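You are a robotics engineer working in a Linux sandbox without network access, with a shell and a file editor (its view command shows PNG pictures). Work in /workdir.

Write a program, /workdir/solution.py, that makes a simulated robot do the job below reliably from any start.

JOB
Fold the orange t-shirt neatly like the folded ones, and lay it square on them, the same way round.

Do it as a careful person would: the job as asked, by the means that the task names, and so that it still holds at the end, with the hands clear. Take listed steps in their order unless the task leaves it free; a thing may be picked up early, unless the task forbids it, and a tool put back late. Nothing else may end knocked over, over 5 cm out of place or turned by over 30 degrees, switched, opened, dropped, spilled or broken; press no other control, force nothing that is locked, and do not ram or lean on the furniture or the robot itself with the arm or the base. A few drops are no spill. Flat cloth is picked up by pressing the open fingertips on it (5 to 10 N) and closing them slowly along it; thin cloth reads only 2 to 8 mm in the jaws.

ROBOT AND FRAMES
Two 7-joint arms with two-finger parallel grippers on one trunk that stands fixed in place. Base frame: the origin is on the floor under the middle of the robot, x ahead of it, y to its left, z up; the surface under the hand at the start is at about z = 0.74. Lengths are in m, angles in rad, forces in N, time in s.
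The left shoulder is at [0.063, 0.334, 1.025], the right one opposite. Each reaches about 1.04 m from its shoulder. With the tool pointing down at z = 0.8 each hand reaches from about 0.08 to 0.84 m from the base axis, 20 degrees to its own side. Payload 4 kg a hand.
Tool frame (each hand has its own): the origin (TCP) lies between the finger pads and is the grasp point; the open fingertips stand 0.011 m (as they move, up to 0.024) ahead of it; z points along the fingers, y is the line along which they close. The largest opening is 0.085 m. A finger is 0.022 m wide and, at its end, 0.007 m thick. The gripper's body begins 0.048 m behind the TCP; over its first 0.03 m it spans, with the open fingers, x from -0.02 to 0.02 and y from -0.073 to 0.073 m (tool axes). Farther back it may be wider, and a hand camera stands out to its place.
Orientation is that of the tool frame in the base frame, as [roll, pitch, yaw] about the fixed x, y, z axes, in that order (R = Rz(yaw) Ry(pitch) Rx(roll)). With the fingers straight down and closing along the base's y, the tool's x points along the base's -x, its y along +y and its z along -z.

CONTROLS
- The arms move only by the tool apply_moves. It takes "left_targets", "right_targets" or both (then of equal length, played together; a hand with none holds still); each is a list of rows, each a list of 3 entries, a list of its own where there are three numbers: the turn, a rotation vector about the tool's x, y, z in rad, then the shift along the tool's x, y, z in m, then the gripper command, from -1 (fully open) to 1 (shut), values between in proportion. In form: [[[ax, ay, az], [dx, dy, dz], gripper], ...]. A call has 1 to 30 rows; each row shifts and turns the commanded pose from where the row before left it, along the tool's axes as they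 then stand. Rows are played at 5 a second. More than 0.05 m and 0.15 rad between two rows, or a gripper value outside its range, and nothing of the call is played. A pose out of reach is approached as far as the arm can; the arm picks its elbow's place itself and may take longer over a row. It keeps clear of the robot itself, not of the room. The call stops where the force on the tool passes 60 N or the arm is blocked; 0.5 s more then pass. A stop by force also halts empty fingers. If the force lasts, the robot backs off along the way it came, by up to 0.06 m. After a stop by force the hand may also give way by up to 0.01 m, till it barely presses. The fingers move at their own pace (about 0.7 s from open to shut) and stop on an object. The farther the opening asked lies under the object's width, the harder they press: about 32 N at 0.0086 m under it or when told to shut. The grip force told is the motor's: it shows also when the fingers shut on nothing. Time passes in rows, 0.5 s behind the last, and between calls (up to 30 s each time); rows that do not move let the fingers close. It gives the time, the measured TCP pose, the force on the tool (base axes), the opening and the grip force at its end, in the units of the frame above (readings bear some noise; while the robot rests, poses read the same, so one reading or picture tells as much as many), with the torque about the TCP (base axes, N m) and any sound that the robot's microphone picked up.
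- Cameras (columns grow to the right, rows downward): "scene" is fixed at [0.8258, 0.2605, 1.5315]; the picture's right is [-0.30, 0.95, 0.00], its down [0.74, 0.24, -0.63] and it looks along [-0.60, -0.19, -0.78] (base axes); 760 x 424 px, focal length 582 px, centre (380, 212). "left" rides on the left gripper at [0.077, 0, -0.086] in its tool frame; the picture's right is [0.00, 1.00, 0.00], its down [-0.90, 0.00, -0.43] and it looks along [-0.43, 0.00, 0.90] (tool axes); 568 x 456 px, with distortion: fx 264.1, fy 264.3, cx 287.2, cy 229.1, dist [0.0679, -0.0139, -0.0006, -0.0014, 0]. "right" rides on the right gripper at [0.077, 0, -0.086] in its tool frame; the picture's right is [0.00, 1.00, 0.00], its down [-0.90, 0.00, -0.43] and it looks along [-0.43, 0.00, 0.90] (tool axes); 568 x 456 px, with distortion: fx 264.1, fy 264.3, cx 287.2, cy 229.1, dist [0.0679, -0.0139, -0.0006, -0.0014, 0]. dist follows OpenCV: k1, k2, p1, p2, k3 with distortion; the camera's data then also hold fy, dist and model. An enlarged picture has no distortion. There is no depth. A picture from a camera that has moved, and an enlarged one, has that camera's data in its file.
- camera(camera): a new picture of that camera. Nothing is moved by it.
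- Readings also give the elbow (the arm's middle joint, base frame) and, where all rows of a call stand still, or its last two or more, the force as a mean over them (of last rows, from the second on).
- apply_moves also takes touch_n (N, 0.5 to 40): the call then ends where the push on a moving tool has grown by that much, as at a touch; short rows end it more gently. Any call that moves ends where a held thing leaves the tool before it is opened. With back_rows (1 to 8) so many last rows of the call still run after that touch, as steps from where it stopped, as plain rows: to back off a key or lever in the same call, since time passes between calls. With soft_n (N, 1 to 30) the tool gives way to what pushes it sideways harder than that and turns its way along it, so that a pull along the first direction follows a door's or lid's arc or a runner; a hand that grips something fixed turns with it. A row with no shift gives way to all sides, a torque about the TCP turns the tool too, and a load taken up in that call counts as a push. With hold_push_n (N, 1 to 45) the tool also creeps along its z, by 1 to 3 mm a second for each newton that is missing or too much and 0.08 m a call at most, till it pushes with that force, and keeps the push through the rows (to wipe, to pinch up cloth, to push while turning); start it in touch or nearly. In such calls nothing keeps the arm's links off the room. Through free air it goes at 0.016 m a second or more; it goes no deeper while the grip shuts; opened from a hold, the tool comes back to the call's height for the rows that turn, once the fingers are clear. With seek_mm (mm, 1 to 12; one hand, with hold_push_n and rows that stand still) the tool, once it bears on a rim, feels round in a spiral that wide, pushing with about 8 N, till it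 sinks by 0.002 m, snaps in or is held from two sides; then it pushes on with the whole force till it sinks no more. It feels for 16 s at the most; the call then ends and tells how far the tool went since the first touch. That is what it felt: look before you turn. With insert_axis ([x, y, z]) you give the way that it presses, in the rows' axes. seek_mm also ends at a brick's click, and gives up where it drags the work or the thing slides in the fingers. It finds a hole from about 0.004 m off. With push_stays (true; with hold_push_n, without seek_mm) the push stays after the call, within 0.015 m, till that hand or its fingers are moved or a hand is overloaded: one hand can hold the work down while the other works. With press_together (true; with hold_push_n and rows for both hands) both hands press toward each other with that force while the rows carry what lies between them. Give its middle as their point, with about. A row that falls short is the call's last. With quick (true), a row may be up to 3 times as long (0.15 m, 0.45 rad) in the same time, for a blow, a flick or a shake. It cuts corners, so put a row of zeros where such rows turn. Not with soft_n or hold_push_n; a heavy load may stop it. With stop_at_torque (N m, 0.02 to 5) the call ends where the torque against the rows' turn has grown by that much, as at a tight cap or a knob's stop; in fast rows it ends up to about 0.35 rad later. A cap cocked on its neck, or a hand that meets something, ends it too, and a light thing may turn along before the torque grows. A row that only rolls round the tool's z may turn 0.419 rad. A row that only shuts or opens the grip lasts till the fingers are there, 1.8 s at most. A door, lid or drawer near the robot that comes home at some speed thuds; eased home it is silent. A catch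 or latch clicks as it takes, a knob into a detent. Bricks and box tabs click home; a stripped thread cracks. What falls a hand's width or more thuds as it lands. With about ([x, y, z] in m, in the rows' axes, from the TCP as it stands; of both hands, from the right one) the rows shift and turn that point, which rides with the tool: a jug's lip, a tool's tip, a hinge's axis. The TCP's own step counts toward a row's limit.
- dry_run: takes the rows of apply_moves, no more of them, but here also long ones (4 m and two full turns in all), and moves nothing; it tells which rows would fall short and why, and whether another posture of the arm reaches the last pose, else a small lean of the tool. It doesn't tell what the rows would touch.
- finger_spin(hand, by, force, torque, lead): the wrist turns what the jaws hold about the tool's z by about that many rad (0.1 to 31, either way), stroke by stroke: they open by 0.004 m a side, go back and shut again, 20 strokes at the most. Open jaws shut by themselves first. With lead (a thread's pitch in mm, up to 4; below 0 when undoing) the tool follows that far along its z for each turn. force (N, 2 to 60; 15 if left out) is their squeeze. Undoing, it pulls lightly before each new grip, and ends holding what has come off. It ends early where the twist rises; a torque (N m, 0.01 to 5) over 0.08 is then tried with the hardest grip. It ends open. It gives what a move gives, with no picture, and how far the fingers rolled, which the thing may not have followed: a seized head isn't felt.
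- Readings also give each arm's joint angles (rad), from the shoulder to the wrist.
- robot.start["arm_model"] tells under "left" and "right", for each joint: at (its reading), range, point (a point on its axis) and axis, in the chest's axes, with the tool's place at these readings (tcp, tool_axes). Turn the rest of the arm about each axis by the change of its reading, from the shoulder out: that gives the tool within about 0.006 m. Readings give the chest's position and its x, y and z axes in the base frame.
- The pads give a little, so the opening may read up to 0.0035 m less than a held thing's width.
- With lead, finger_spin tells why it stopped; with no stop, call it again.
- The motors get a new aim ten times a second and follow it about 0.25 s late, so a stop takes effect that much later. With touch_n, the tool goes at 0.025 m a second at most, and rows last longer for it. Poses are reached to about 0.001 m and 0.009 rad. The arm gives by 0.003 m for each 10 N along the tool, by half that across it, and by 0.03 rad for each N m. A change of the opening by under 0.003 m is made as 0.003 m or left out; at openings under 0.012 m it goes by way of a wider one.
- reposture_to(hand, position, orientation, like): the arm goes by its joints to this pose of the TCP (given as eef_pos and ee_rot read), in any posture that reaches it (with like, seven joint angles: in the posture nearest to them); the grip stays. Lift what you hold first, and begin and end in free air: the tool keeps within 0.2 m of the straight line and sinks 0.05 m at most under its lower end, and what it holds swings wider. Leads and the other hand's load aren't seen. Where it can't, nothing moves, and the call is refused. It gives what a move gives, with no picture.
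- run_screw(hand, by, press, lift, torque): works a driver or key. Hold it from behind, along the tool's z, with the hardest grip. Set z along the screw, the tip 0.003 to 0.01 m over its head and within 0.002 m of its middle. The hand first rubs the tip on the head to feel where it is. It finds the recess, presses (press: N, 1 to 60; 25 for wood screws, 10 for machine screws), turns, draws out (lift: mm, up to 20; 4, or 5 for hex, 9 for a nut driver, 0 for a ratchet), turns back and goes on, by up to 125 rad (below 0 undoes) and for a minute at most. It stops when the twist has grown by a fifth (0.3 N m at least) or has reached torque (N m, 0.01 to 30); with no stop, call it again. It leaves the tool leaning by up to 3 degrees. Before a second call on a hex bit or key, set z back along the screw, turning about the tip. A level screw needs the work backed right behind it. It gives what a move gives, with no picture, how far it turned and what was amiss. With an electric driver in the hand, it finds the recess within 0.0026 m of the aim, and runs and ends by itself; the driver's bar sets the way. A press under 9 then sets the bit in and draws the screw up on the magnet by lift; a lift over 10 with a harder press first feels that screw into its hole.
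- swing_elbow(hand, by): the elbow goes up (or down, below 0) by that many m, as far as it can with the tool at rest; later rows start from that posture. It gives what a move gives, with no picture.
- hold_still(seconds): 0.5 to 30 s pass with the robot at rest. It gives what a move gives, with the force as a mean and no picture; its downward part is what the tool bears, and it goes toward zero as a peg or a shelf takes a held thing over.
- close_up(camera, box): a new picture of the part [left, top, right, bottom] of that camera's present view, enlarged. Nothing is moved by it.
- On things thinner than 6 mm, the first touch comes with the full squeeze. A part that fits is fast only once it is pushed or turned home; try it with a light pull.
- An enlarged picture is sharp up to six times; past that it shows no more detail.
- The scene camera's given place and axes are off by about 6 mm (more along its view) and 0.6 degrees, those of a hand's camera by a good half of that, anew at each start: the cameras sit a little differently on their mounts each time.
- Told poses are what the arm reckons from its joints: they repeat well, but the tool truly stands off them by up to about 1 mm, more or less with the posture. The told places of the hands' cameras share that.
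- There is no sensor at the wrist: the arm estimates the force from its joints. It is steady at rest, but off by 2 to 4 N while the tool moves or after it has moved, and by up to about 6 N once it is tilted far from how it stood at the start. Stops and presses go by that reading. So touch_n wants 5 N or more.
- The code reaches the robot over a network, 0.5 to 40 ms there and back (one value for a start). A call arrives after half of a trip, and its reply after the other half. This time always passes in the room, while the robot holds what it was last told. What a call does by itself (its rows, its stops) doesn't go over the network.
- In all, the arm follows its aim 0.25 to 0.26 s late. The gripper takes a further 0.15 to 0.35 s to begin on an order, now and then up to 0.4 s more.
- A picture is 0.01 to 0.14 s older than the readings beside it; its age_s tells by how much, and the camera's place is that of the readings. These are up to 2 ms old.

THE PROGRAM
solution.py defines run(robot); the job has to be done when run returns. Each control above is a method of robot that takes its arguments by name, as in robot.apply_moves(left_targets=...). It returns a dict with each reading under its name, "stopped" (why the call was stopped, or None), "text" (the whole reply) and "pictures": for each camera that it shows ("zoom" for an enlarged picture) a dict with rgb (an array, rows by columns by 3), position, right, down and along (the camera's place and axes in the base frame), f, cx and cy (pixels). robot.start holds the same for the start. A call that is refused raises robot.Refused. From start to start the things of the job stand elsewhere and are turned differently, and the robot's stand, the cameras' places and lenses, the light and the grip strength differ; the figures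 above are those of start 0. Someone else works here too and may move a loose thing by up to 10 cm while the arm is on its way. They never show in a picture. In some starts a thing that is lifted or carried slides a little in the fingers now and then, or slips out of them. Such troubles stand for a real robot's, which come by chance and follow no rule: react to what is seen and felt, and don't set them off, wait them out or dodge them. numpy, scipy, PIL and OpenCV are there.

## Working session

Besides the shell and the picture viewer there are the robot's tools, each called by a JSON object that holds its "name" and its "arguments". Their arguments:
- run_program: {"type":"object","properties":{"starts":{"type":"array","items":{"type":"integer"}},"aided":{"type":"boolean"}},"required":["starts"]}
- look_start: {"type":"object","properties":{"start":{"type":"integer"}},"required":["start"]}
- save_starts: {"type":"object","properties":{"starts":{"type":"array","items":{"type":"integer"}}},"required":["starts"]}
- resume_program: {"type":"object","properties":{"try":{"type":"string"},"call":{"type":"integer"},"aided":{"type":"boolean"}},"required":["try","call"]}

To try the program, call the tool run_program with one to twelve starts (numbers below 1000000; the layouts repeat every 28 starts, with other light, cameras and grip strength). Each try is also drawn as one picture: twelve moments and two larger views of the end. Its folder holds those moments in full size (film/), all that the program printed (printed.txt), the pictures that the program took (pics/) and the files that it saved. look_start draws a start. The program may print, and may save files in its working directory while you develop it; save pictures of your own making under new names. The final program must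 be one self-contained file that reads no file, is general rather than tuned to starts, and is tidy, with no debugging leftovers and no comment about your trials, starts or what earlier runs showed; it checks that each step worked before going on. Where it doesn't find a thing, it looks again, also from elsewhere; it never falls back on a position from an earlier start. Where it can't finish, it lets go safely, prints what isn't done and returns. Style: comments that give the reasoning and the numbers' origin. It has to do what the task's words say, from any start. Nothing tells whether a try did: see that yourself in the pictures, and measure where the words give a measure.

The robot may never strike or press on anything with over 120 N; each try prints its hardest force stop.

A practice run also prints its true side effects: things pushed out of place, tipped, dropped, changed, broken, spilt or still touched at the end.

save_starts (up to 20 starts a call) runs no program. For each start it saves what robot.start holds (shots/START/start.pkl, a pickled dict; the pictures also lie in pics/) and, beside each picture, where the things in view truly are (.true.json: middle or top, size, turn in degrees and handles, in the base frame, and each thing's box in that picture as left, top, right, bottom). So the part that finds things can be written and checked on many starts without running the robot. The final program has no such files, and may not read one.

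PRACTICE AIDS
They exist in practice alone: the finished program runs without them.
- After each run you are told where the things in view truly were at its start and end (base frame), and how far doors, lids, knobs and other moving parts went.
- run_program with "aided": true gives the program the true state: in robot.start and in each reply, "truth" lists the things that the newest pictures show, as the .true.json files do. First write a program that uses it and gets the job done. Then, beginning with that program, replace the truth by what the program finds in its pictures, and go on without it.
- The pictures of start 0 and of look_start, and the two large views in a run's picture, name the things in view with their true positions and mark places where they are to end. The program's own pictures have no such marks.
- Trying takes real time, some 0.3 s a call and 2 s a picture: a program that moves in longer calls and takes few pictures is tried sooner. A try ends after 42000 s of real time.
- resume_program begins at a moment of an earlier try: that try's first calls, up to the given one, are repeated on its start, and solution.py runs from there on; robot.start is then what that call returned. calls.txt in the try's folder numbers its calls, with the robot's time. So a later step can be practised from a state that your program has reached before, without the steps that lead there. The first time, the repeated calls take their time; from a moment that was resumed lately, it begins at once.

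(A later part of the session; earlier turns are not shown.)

```bash
cd /workdir; cat dev/build.sh; bash dev/build.sh; awk 'length>120{print FILENAME": "FNR}' dev/final.py; wc -l dev/final.py; cat dev/var.py | head -30
```

```text
#!/bin/bash
cd /workdir; cat dev/src/[a-z]_*.py > dev/final.py
sed "s/^\( *\)options.append((cost, grasps, path, (side, far)))/&\n\1LOG('   option', side, far, round(cost, 3), round(excess, 3), [(round(g.excess, 3), round(g.yaw), g.lean) for g in grasps.values()], round(length, 3), round(frame.heading, 1), round(shoulder, 3))/" dev/final.py | cat - dev/hooks.py dev/devrun.py ${1:-dev/var.py} > solution.py
1077 dev/final.py
def setup(robot): pass
def vary(v): LOG('variant', v, '')
```

```bash
cd /workdir; cat dev/src/a_head.py dev/src/b_arms.py
```

```text
"""Fold the orange t-shirt like those on the pile and lay it on them.

The cloth is too soft to be flipped over by an edge, and a pinch takes only its top sheets,
so every step lets gravity do the shaping:
 1. Hang the heap by its two outermost tips, the sleeves, and lay it out to bare the hem.
 2. Hang it by the hem corners and lay it flat, print up, collar away from the robot.
 3. Lift it where it is to fold across, and lay it down doubled, with its lower half underneath.
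 4. Lift it by one long fold line, so that the flap on that side hangs behind the body, and lower
    it onto the pile in a zigzag: the other flap goes down first, then the body over both flaps.
All places come from the hand cameras, whose pictures are projected onto the table's plane.
Lengths are in m; angles in degrees, except in the rows sent to the robot.
"""
from itertools import product

import cv2
import numpy as np
from scipy import ndimage
from scipy.signal import detrend
from scipy.spatial.distance import cdist
from scipy.spatial.transform import Rotation

HANDS = ("left", "right")
SIDE = {"left": 1, "right": -1}
UP = np.array([0.0, 0.0, 1.0])

# From the robot's description.
TABLE = 0.74
FULL_OPENING = 0.085
TIP_AHEAD, TIP_HALF_WIDTH = 0.024, 0.011            # the shut fingertips, from the TCP
CAMERA_PLACE = np.array([0.077, 0.0, -0.086])       # tool frame
CAMERA_TILT = 25.5                                  # its view is turned so far from the fingers
SHOULDER = {"left": np.array([0.063, 0.334, 1.025]), "right": np.array([0.063, -0.334, 1.025])}
POST = np.array([-0.04, 0.0])                       # the trunk's upright, as the scene camera shows it
UPPER_ARM, FOREARM, WRIST_TO_TCP = 0.421, 0.314, 0.311      # distances in its arm model
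EASY_SPAN = UPPER_ARM + FOREARM - 0.03              # shoulder to wrist, with the elbow still bent
# Corners of the gripper's body and of a 9 cm wide camera housing, in the tool frame.
HAND_CORNERS = np.array([[x, side * y, z] for side in (-1, 1) for x, y, z in
                         ((0.02, 0.073, -0.048), (-0.02, 0.073, -0.048), (0.095, 0.045, -0.07))])


class Trouble(Exception):
    """A step did not work; the text says what was seen or felt."""


def unit(vector):
    return vector / np.linalg.norm(vector, axis=-1, keepdims=True)


def direction(azimuth):
    return np.stack([np.cos(np.radians(azimuth)), np.sin(np.radians(azimuth))], -1)


def azimuth_of(vector):
    return float(np.degrees(np.arctan2(vector[1], vector[0])))


class Frame:
    """Axes on the table: `ahead` points the way of the collar, `left` across it."""

    def __init__(self, origin, heading):
        self.origin, self.heading = np.asarray(origin, float), float(heading)
        self.ahead, self.left = direction(heading), direction(heading + 90)

    def point(self, ahead, left):
        return self.origin + np.multiply.outer(ahead, self.ahead) + np.multiply.outer(left, self.left)

    def local(self, points):
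        offset = np.asarray(points) - self.origin
        return offset @ self.ahead, offset @ self.left


# ---------------------------------------------------------------- poses that the arms can reach
# A pose is (position, turn), the turn as a matrix. These functions also take stacks of poses.

def rotation(axis, angle):
    return Rotation.from_rotvec(np.asarray(angle)[..., None] * axis, degrees=True).as_matrix()


def tilt(lean, toward):
    """The turn that swings downward fingers by `lean` toward an azimuth."""
    return rotation(np.insert(direction(toward - 90), 2, 0, -1), lean)


def tool(yaw, lean=0.0):
    """Fingers down, camera on the side of azimuth `yaw`; they close across that azimuth.
    A lean toward the camera's side keeps both fingertips level."""
    return tilt(lean, yaw) @ rotation(UP, yaw) @ np.diag([1.0, -1.0, -1.0])


def bearing(hand, point):
    return azimuth_of(np.asarray(point)[:2] - SHOULDER[hand][:2])


def tip_pose(xy, z, turn):
    """The TCP pose that puts the lowest corner of the fingertips at (xy, z)."""
    width, fingers = turn[..., 0], turn[..., 2]
    tip = TIP_AHEAD * fingers - TIP_HALF_WIDTH * np.clip(width[..., 2:] / 0.25, -1, 1) * width
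    tip[..., 2] = TIP_AHEAD * fingers[..., 2] - TIP_HALF_WIDTH * abs(width[..., 2])
    return np.insert(np.asarray(xy, float), 2, z, -1) - tip, turn


def arm_joints(hand, position, turn):
    """Shoulder, elbow and wrist at a TCP pose, with the elbow up."""
    shoulder, wrist = SHOULDER[hand], position - WRIST_TO_TCP * turn[..., 2]
    span, along = np.linalg.norm(wrist - shoulder, axis=-1, keepdims=True), unit(wrist - shoulder)
    cosine = np.minimum(1.0, (UPPER_ARM ** 2 + span ** 2 - FOREARM ** 2) / (2 * UPPER_ARM * span))
    raised = np.sqrt(1 - cosine ** 2) * unit(UP - along[..., 2:] * along + 1e-9)
    return np.broadcast_arrays(shoulder, shoulder + UPPER_ARM * (cosine * along + raised), wrist)


def arm_points(hand, position, turn):
    """Points along an arm, from the foot of its column to the gripper's body and on toward the
    camera, which needs 0.03 less room than a link."""
    joints, camera = arm_joints(hand, position, turn), position + turn @ (CAMERA_PLACE - [0.03, 0, 0])
    chain = np.array([joints[0] - 0.25 * UP, *joints, position - 0.1 * turn[..., 2], camera])
    return np.concatenate(np.linspace(chain[:-1], chain[1:], 8))


def strain(hand, position, turn, other=None):
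    """How far a pose lies outside the arm's easy range; 0 inside it. The wrist can be 0.245 to
    0.735 from the shoulder and bend by 2.04 rad; near those limits rows fall short. Links are
    0.09 thick, so their axes keep 0.15 from the post and 0.125 from `other`, the other arm's points."""
    shoulder, elbow, wrist = arm_joints(hand, position, turn)
    span = np.linalg.norm(wrist - shoulder, axis=-1)
    bend = np.arccos(np.clip((unit(wrist - elbow) * turn[..., 2]).sum(-1), -1, 1))
    points = arm_points(hand, position, turn)
    excess = [0 * span, span - EASY_SPAN, 0.28 - span, 0.2 * (bend - 1.85),
              0.15 - np.linalg.norm(points[..., :2] - POST, axis=-1).min(0)]
    if other is not None:
        excess.append(0.125 - cdist(other, points.reshape(-1, 3)).min(0).reshape(points.shape[:-1]).min(0))
    return np.max(excess, 0)


def carry_pose(hand, xy, z, turn, floor=TABLE, other=None, toward=None):
    """Fingertips at (xy, z), leaning from `turn` no more than the reach asks for: toward the azimuth
    given, or away from the shoulder. The hand is raised where its body or camera would come within
    10 mm of the floor."""
    toward = np.clip(bearing(hand, xy), -70, 70) if toward is None else toward
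    positions, turns = tip_pose(xy, z, tilt(sorted(range(-30, 91, 2), key=abs), toward) @ turn)
    positions[:, 2] = np.maximum(positions[:, 2], floor + 0.01 - (turns[:, 2] @ HAND_CORNERS.T).min(1))
    first = np.argmin(strain(hand, positions, turns, other))
    return positions[first], turns[first]


def hover_pose(hand, xy, z, turn, other=None):
    """Fingertips at height z over xy, or drawn back toward the shoulder till the arm is at ease."""
    positions, _ = tip_pose(xy - np.arange(0, 0.3, 0.02)[:, None] * direction(bearing(hand, xy)), z, turn)
    return positions[np.argmin(strain(hand, positions, turn, other))], turn


class Grasp:
    """How a hand pinches at a place on the table: with the yaw asked for, or as near it as the reach
    and `other`, the other arm's points, allow."""

    def __init__(self, hand, xy, yaw, other=None):
        self.xy = np.asarray(xy, float)
        # Leaning back by more than 18 degrees brings the camera down to the table. Half a turn
        # closes the same way, so it costs little; the last joint allows 150 degrees each way.
        awkward, change, lean = np.transpose(sorted(
            (((change + 90) % 180 - 90) ** 2 + 0.1 * change ** 2 + 0.5 * lean ** 2, change, lean)
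            for change in range(-180, 180, 6) for lean in range(-18, 61, 3)
            if abs(yaw + change - bearing(hand, xy)) < 150))
        turns = tool(yaw + change, lean)
        excess = strain(hand, *tip_pose(xy, TABLE + (0.03 if other is None else 0.06), turns), other)
        first = np.argmin(excess)
        self.excess, self.yaw, self.lean, self.turn = excess[first], yaw + change[first], lean[first], turns[first]
        self.cost = self.excess + 2e-5 * awkward[first]     # 30 degrees of yaw weigh as 0.02 of strain

    def pose(self, height, shift=0.0):
        """`height` over the place, and `shift` along the fingers' width."""
        return tip_pose(self.xy + shift * direction(self.yaw), TABLE + height, self.turn)


def view_pose(hand, target):
    """A pose whose camera looks at `target` from 0.56 over the table, as steeply as the reach allows.
    The middle of the picture's clear part lies 16.5 degrees above the camera's axis."""
    above, easy = np.array([*target, TABLE + 0.56]), SHOULDER[hand] + [0.35, 0, 0.2]
    for share in np.linspace(0, 1, 21):
        eye = above + share * (easy - above)
        turn = tool(0, CAMERA_TILT - 16.5 + np.degrees(np.arctan2(target[0] - eye[0], eye[2] - TABLE)))
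        if strain(hand, eye - turn @ CAMERA_PLACE, turn) == 0:
            break
    return eye - turn @ CAMERA_PLACE, turn


# ---------------------------------------------------------------- moving

class Arms:
    """Plays paths given in the base frame. A stop on a path maps each moving hand to
    (position, turn) or (position, turn, opening)."""

    ROW_SHIFT, ROW_TURN = 0.045, 0.135      # a tenth under what a row may do

    def __init__(self, robot):
        self.robot, self.reading = robot, robot.start
        self.aim = {hand: (*self.measured(hand), FULL_OPENING) for hand in HANDS}
        self.camera_offset = {hand: np.zeros(3) for hand in HANDS}      # from its told place, tool frame

    def measured(self, hand):
        return (np.array(self.reading[hand + "_eef_pos"], float),
                Rotation.from_euler("xyz", self.reading[hand + "_ee_rot"]).as_matrix())

    def miss(self, stop):
        """The largest distance of a hand from a stop, a radian counting as 0.15 m."""
        gaps = []
        for hand, pose in stop.items():
            position, turn = self.measured(hand)
            gaps += [np.linalg.norm(pose[0] - position), 0.15 * Rotation.from_matrix(turn.T @ pose[1]).magnitude()]
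        return max(gaps)

    def holds(self, hand):
        """Shut on nothing the jaws read 0; one sheet of this cloth reads about 2 mm."""
        return self.aim[hand][2] == 0 and self.reading[hand + "_gripper_width"] > 0.0008

    def track(self, stops, step):
        """The stops with as many poses between them as the rows' limits need."""
        last = {hand: self.aim[hand] for hand in stops[0]}
        poses = []
        for stop in stops:
            goal = {hand: (*stop[hand], last[hand][2])[:3] for hand in last}
            turns = {hand: Rotation.from_matrix(last[hand][1].T @ goal[hand][1]).as_rotvec() for hand in last}
            count = int(max(max(np.linalg.norm(goal[hand][0] - last[hand][0]) / step,
                                np.linalg.norm(turns[hand]) / self.ROW_TURN) for hand in last)) + 1
            for share in np.arange(1, count + 1) / count:
                poses.append({hand: ((1 - share) * position + share * goal[hand][0],
                                     turn @ Rotation.from_rotvec(share * turns[hand]).as_matrix(),
                                     (1 - share) * opening + share * goal[hand][2])
                              for hand, (position, turn, opening) in last.items()})
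            last = goal
        return poses

    def go(self, *stops, step=ROW_SHIFT):
        """Play a path in calls of 30 rows. A row that falls short ends its call, and the robot then
        counts from where the hand is; so each call is reckoned from the measured poses."""
        poses, shortfalls = self.track(stops, step), 0
        while poses:
            part, targets = poses[:30], {}
            for hand in part[0]:
                chain = [self.aim[hand]] + [pose[hand] for pose in part]
                targets[hand + "_targets"] = [
                    [Rotation.from_matrix(turn.T @ goal_turn).as_rotvec().tolist(),
                     (turn.T @ (goal - position)).tolist(), float(np.clip(1 - 2 * opening / FULL_OPENING, -1, 1))]
                    for (position, turn, _), (goal, goal_turn, opening) in zip(chain, chain[1:])]
            self.reading = self.robot.apply_moves(**targets, quick=step > self.ROW_SHIFT)
            short = bool(self.reading["stopped"]) or self.miss(part[-1]) > 0.012
            row = int(np.argmin([self.miss(pose) for pose in part])) if short else len(part) - 1
            for hand in part[0]:
                self.aim[hand] = (*self.measured(hand), part[row][hand][2])
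            shortfalls += short
            if self.reading["stopped"] or shortfalls > 5:
                raise Trouble(self.reading["stopped"] or "the arms cannot follow the path")
            rest = poses[row + 1 + short:]      # without the row that could not be reached
            poses = self.track(rest, step) if rest else []

    def unwind(self, hand, position, turn):
        """Rows let the elbow and wrist wind up over time, while `strain` reckons with the elbow up.
        So an arm that has left its plain posture, or has far to turn, goes to the pose by its joints."""
        joints = self.reading[hand + "_joint angles"]
        swing = Rotation.from_matrix(self.aim[hand][1].T @ turn).magnitude()
        if -0.7 < joints[2] < 0.3 and abs(joints[4]) < 1.2 and swing < 2.2:     # above 0 the elbow turns inward
            return
        toward = bearing(hand, position)
        first, last = -SIDE[hand] * np.radians([toward, (azimuth_of(turn[:, 0]) - toward + 180) % 360 - 180])
        try:
            self.reading = self.robot.reposture_to(
                hand=hand, position=position.tolist(), orientation=Rotation.from_matrix(turn).as_euler("xyz").tolist(),
                like=[first, 0.4, 0.0, 1.4, 0.0, 1.3, last])
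            self.aim[hand] = (*self.measured(hand), self.aim[hand][2])
        except self.robot.Refused:
            pass                        # it stays as it is, and rows take it on from there

    def travel(self, hand, position, turn, opening=FULL_OPENING):
        """Take an empty hand through free air."""
        self.unwind(hand, position, turn)
        self.go({hand: (position, turn, opening)})

    def picture(self, hand):
        picture = self.robot.camera(camera=hand)["pictures"][hand]
        return {**picture, "position": picture["position"] + self.aim[hand][1] @ self.camera_offset[hand]}
```

```bash
cd /workdir; cat dev/src/c_see.py
```

```text
# ---------------------------------------------------------------- the table from above

CELL = 0.002                                        # about one pixel from 0.55 m
GRID = np.stack(np.meshgrid(np.arange(0.10, 1.30, CELL), np.arange(-0.80, 1.00, CELL), indexing="ij"), -1)
CLOTH = TABLE + 0.003                               # the height of flat cloth's outline


def project(picture, xy, z):
    """The pixels at which a hand camera shows the points (xy, z), and how finely it shows them:
    0 outside the picture and in its lower part, where the fingers are."""
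    offset = np.concatenate([xy, np.full_like(xy[..., :1], z)], -1) - np.asarray(picture["position"])
    depth = np.maximum(offset @ np.asarray(picture["along"]), 1e-3)
    x, y = (np.clip(offset @ np.asarray(picture[axis]) / depth, -1.3, 1.3) for axis in ("right", "down"))
    k1, k2, p1, p2, k3 = picture.get("dist", np.zeros(5))
    r2 = x * x + y * y
    radial = 1 + r2 * (k1 + r2 * (k2 + r2 * k3))
    # OpenCV counts from the middle of the first pixel, the camera's data from its corner.
    u = picture["f"] * (x * radial + 2 * p1 * x * y + p2 * (r2 + 2 * x * x)) + picture["cx"] - 0.5
    v = picture.get("fy", picture["f"]) * (y * radial + p1 * (r2 + 2 * y * y) + 2 * p2 * x * y) + picture["cy"] - 0.5
    rows, columns = picture["rgb"].shape[:2]
    clear = (y < 0.12) & (u > 2) & (u < columns - 3) & (v > 2) & (v < rows - 3)
    return u.astype(np.float32), v.astype(np.float32), clear / (offset * offset).sum(-1)


def shades(picture):
    """Per pixel: orangeness, which is 0 half-way between table and cloth, and log brightness."""
    rgb = cv2.GaussianBlur(picture["rgb"].astype(np.float32), (0, 0), 0.8) + 4
    red, green, blue = np.moveaxis(rgb, -1, 0)
    # log(red / green) hardly changes from light to shadow: about 0.1 on the wood, 0.65 on the cloth.
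    # On the cloth log(green / blue) is about as large; yellow and brown things have four times that.
    redness, warmth = np.log(red / green), np.log(red / blue)
    redness[warmth - redness > np.maximum(2.2 * redness, 0.6)] = 0.1
    lit = redness[red > 60]
    wood, cloth = np.median(np.append(lit[lit < 0.3], 0.1)), np.median(np.append(lit[lit >= 0.38], 0.65))
    # In a lamp's glare red is at the top of its range, and the cloth pales as green rises. It still
    # lacks blue: log(red / blue) stays near 1.9 log(265 / green), and at least 0.2 over bright wood's.
    bright_wood = np.median(np.append(warmth[(green > 150) & (green < 225) & (redness < 0.2)], 0.45))
    pale_cloth = np.maximum(1.9 * np.log(265 / green), bright_wood + 0.2)
    in_glare = (red > 220) & (green > 150) & (warmth > (bright_wood + pale_cloth) / 2)
    redness[in_glare] = cloth
    return np.dstack([redness - (wood + cloth) / 2, np.log(rgb.mean(-1))]).astype(np.float32)


def polygon_mask(points):
    mask = np.zeros(GRID.shape[:2], np.uint8)
    cells = np.round((np.asarray(points) - GRID[0, 0]) / CELL).astype(np.int32)
    cv2.fillConvexPoly(mask, cv2.convexHull(cells[:, ::-1].copy()), 1)
    return mask > 0


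def sample(image, points):
    """A map's values at points on the table."""
    cells = (np.asarray(points) - GRID[0, 0]) / CELL
    return ndimage.map_coordinates(image.astype(np.float32), np.moveaxis(cells, -1, 0), order=1)


class TopView:
    """Pictures put together on the plane at height z. With a pile given, it and what it hides
    count as unseen, since it has the shirt's colour."""

    def __init__(self, pictures, z=CLOTH, pile=None):
        finest = np.zeros(GRID.shape[:2])
        values = np.zeros((*finest.shape, 2), np.float32)
        for picture in pictures:
            u, v, fineness = project(picture, GRID, z)
            if pile:
                fineness[polygon_mask(pile.silhouette(np.asarray(picture["position"]), z))] = 0
            finer = fineness > finest
            values[finer] = cv2.remap(shades(picture), u, v, cv2.INTER_LINEAR)[finer]
            finest[finer] = fineness[finer]
        self.seen, self.brightness = finest > 0, values[..., 1]
        # Closing bridges the dark creases, opening drops specks of noise.
        orange = (self.seen & (values[..., 0] > 0)).astype(np.uint8)
        orange = cv2.morphologyEx(orange, cv2.MORPH_CLOSE, np.ones((3, 3), np.uint8))
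        self.orange = ndimage.binary_fill_holes(cv2.morphologyEx(orange, cv2.MORPH_OPEN, np.ones((3, 3), np.uint8)))

    def patches(self):
        """The masks of the orange things of 0.02 m2 or more (a fifth of a folded shirt), largest first."""
        labels, count = ndimage.label(self.orange)
        areas = np.bincount(labels.ravel(), minlength=count + 1) * CELL ** 2
        return [labels == label for label in np.argsort(-areas) if label and areas[label] > 0.02]

    def cut_off(self, mask):
        """How much of a patch's outline, in m, borders on what was not seen."""
        return CELL * np.count_nonzero(ndimage.binary_dilation(mask) & ~self.seen)

    def patch_at(self, xy):
        """The mask of the orange thing at a place, or None unless all of it was seen."""
        masks = [mask for mask in self.patches() if sample(mask, xy[None])[0] > 0.5]
        return masks[0] if masks and self.cut_off(masks[0]) < 0.02 else None

    def edge(self, mask, points, way):
        """How far from each point a patch ends along `way`; nan where that end was not seen."""
        steps = np.arange(-0.9, 0.9, CELL / 2)
        inside = sample(mask, points[:, None] + steps[:, None] * way) > 0.5
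        ends = steps[len(steps) - 1 - np.argmax(inside[:, ::-1], 1)] + CELL / 4
        visible = sample(self.seen, points + (ends[:, None] + 0.005) * way) > 0.99
        return np.where(inside.any(1) & visible, ends, np.nan)


def contour_of(mask):
    """A patch's outline as cells (column, row)."""
    return max(cv2.findContours(mask.astype(np.uint8), cv2.RETR_EXTERNAL, cv2.CHAIN_APPROX_NONE)[0], key=len)


def places(cells):
    return np.asarray(cells, float).reshape(-1, 2)[:, ::-1] * CELL + GRID[0, 0]


def box_of(mask):
    """The smallest rectangle round a patch: its frame (along the longer side, facing away from
    the robot), its length and width, and the share of it that the patch fills."""
    corners = places(cv2.boxPoints(cv2.minAreaRect(contour_of(mask))))
    short, long = sorted((corners[1] - corners[0], corners[2] - corners[1]), key=np.linalg.norm)
    length, width = np.linalg.norm(long), np.linalg.norm(short)
    frame = Frame(corners.mean(0), (azimuth_of(long) + 90) % 180 - 90)
    return frame, length, width, mask.sum() * CELL ** 2 / (length * width)


def find_collar(mask, heading):
    """Slide a collar's outline along the end of a patch that faces `heading`. Gives by how much it
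    fits better than a straight line (0.002 at a collar, below 0 elsewhere), and the middle of the
    line between the collar's tips. They stand 0.148 apart and 0.017 beyond the back of the neck."""
    across = np.arange(-55, 56) * CELL
    shape = np.interp(abs(across), (0, 0.04, 0.06, 0.074, 0.094, 0.11), (0.018, 0.014, 0.009, 0.001, 0.014, 0.021))
    frame = Frame(GRID[mask].mean(0), heading)
    ahead, left = frame.local(GRID[mask])
    outline = ndimage.maximum(ahead, np.round(left / CELL).astype(int) + 1000, np.arange(-150, 151) + 1000)
    pieces = np.lib.stride_tricks.sliding_window_view(outline, len(across))
    ends = (pieces + shape).mean(1)
    gains = abs(detrend(pieces)).mean(1) - abs(detrend(pieces + shape)).mean(1)
    # A shoulder can look much alike, but it lies 0.02 or more behind the patch's very end.
    gains -= 0.1 * np.maximum(0, outline.max() - ends)
    best = np.argmax(gains)
    return gains[best], frame.point(ends[best], (best - len(gains) // 2) * CELL)


def find_table(pictures, things):
    """The x of the table's near and far edge: the first clear steps in brightness or colour
    before and behind the things on it. Grain and shadows stay under 0.15, the edges are over 0.5."""
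    (near, right), (far, left) = things.min(0), things.max(0)
    band, x = GRID[:, (GRID[0, :, 1] > right - 0.05) & (GRID[0, :, 1] < left + 0.15)], GRID[:, 0, 0]
    changes = []
    for picture in pictures:
        u, v, fineness = project(picture, band, TABLE)
        values = cv2.remap(shades(picture), u, v, cv2.INTER_LINEAR)
        bare = ndimage.binary_erosion((fineness > 0) & (values[..., 0] < 0), iterations=4)
        changes.append(np.ma.array(np.roll(values, -3, 0) - np.roll(values, 3, 0), mask=np.dstack([~bare] * 2)))
    changes = np.ma.concatenate(changes, 1)
    seen = changes[..., 0].count(1) >= 40
    step = seen * np.linalg.norm(np.ma.median(changes, 1).filled(0) * [4, 1], axis=1)
    edges = x[(step > 0.28) & (step == ndimage.maximum_filter1d(step, 9))]
    before, behind = edges[(edges < near + 0.005) & (edges > near - 0.15)], edges[edges > far + 0.1]
    return (before[-1] if len(before) else near), (behind[0] if len(behind) else x[seen][-1])


class Pile(Frame):
    """The folded shirts: a frame at their middle, their size and the height of their top."""

    def __init__(self, origin, heading, length, width, top):
        super().__init__(origin, heading)
        self.length, self.width, self.top = length, width, top

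    def corners(self, margin=0.0):
        return self.point(np.array([1, 1, -1, -1]) * (self.length / 2 + margin),
                          np.array([1, -1, -1, 1]) * (self.width / 2 + margin))

    def covers(self, xy, margin):
        ahead, left = self.local(xy)
        return abs(ahead) < self.length / 2 + margin and abs(left) < self.width / 2 + margin

    def silhouette(self, eye, z):
        """Points round what the pile covers of the plane at height z, seen from `eye`."""
        corners = self.corners(0.015)
        return np.vstack([corners, eye[:2] + (corners - eye[:2]) * (eye[2] - z) / (eye[2] - self.top)])


def detail(picture, brightness, patch, z):
    """A patch of the plane at height z. The hand's shadow moves with it, so only fine detail is kept."""
    view = cv2.remap(brightness, *project(picture, patch, z)[:2], cv2.INTER_LINEAR)
    return view - cv2.GaussianBlur(view, (0, 0), 4)


def shift_between(pictures, centre):
    """How far the second of two pictures from one spot shows the table from where the first does;
    nothing if they hardly agree. They are compared 0.15 round `centre`, shifted by up to 0.03."""
    steps = np.arange(-90, 91) * CELL
    patch = Frame(centre, 0).point(*np.meshgrid(steps, steps, indexing="ij"))
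    first, second = (detail(picture, shades(picture)[..., 1].copy(), patch, TABLE) for picture in pictures)
    scores = cv2.matchTemplate(second, first[15:-15, 15:-15], cv2.TM_CCOEFF_NORMED)
    scores = cv2.resize(scores, None, fx=5, fy=5, interpolation=cv2.INTER_CUBIC)
    best = np.array(np.unravel_index(np.argmax(scores), scores.shape))
    return (best - (len(scores) - 1) / 2) * CELL / 5 * (scores.max() > 0.3)


def height_of(pictures, frame, ahead=(-0.12, 0.16), left=(-0.10, 0.10)):
    """The height at which two pictures of one camera agree best on a part of the cloth."""
    patch = frame.point(*np.meshgrid(np.arange(*ahead, CELL), np.arange(*left, CELL), indexing="ij"))
    images = [shades(picture)[..., 1].copy() for picture in pictures]
    heights, scores = np.arange(TABLE + 0.005, TABLE + 0.12, 0.001), []
    for z in heights:
        details = [detail(picture, image, patch, z).ravel() for picture, image in zip(pictures, images)]
        scores.append(np.corrcoef(details)[0, 1])
    return float(heights[np.argmax(scores)])


def measure_pile(pictures, rough):
    """The pile in two pictures from above it, or None where they don't show all of it."""
    top = height_of(pictures, rough)
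    view = TopView(pictures, top)
    mask = view.patch_at(rough.origin)
    if mask is None:
        return None
    frame, _, _, filled = box_of(mask)
    heading = max((frame.heading, frame.heading + 180), key=lambda heading: find_collar(mask, heading)[0])
    frame, (gain, collar) = Frame(frame.origin, heading), find_collar(mask, heading)
    if filled < 0.85 or gain < 0:
        return None
    along, across = frame.point(np.linspace(-0.12, 0.10, 23), 0), frame.point(0, np.linspace(-0.1, 0.1, 21))
    width = sum(np.nanmedian(view.edge(mask, along, way)) for way in (frame.left, -frame.left))
    # A lower shirt may stand out at one side, so it is the top one's collar that gives the middle line.
    (front, middle), back = frame.local(collar), np.nanmedian(view.edge(mask, across, -frame.ahead))
    return Pile(frame.point((front - back) / 2, middle), heading, front + back, width, top)


def near_right_corner(pictures, pile):
    """The frame at that corner of the pile, along its right edge; or None. The shirt never covers it."""
    view, expected = TopView(pictures, pile.top), polygon_mask(pile.corners())
    mask = max(view.patches(), key=lambda mask: (mask & expected).sum(), default=view.orange)
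    ahead = np.arange(-0.12, 0.10, 0.01)
    side = straight_line(ahead, -view.edge(mask, pile.point(ahead, 0), -pile.left))
    if not side:
        return None
    edge = Frame(pile.point(0, side[1]), pile.heading + np.degrees(np.arctan(side[0])))
    back = view.edge(mask, edge.point(0, np.arange(0.03, 0.12, 0.01)), -edge.ahead)
    return None if np.isnan(back).all() else Frame(edge.point(-np.nanmedian(back), 0), edge.heading)


def outermost(mask, way, inset):
    """The place farthest along `way` that is at least `inset` inside a patch."""
    inner = GRID[ndimage.distance_transform_edt(mask) * CELL >= inset]
    if not len(inner):
        raise Trouble("no part of the shirt lies in reach")
    return inner[np.argmax(inner @ way)]


def straight_line(positions, values):
    """(slope, offset) of a line through the values that were seen, deaf to a few strays; or None."""
    positions, values = positions[np.isfinite(values)], values[np.isfinite(values)]
    if len(values) < 6:
        return None
    first, second = np.triu_indices(len(values), 1)
    slope = np.median((values[second] - values[first]) / (positions[second] - positions[first]))
    return slope, np.median(values - slope * positions)
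```

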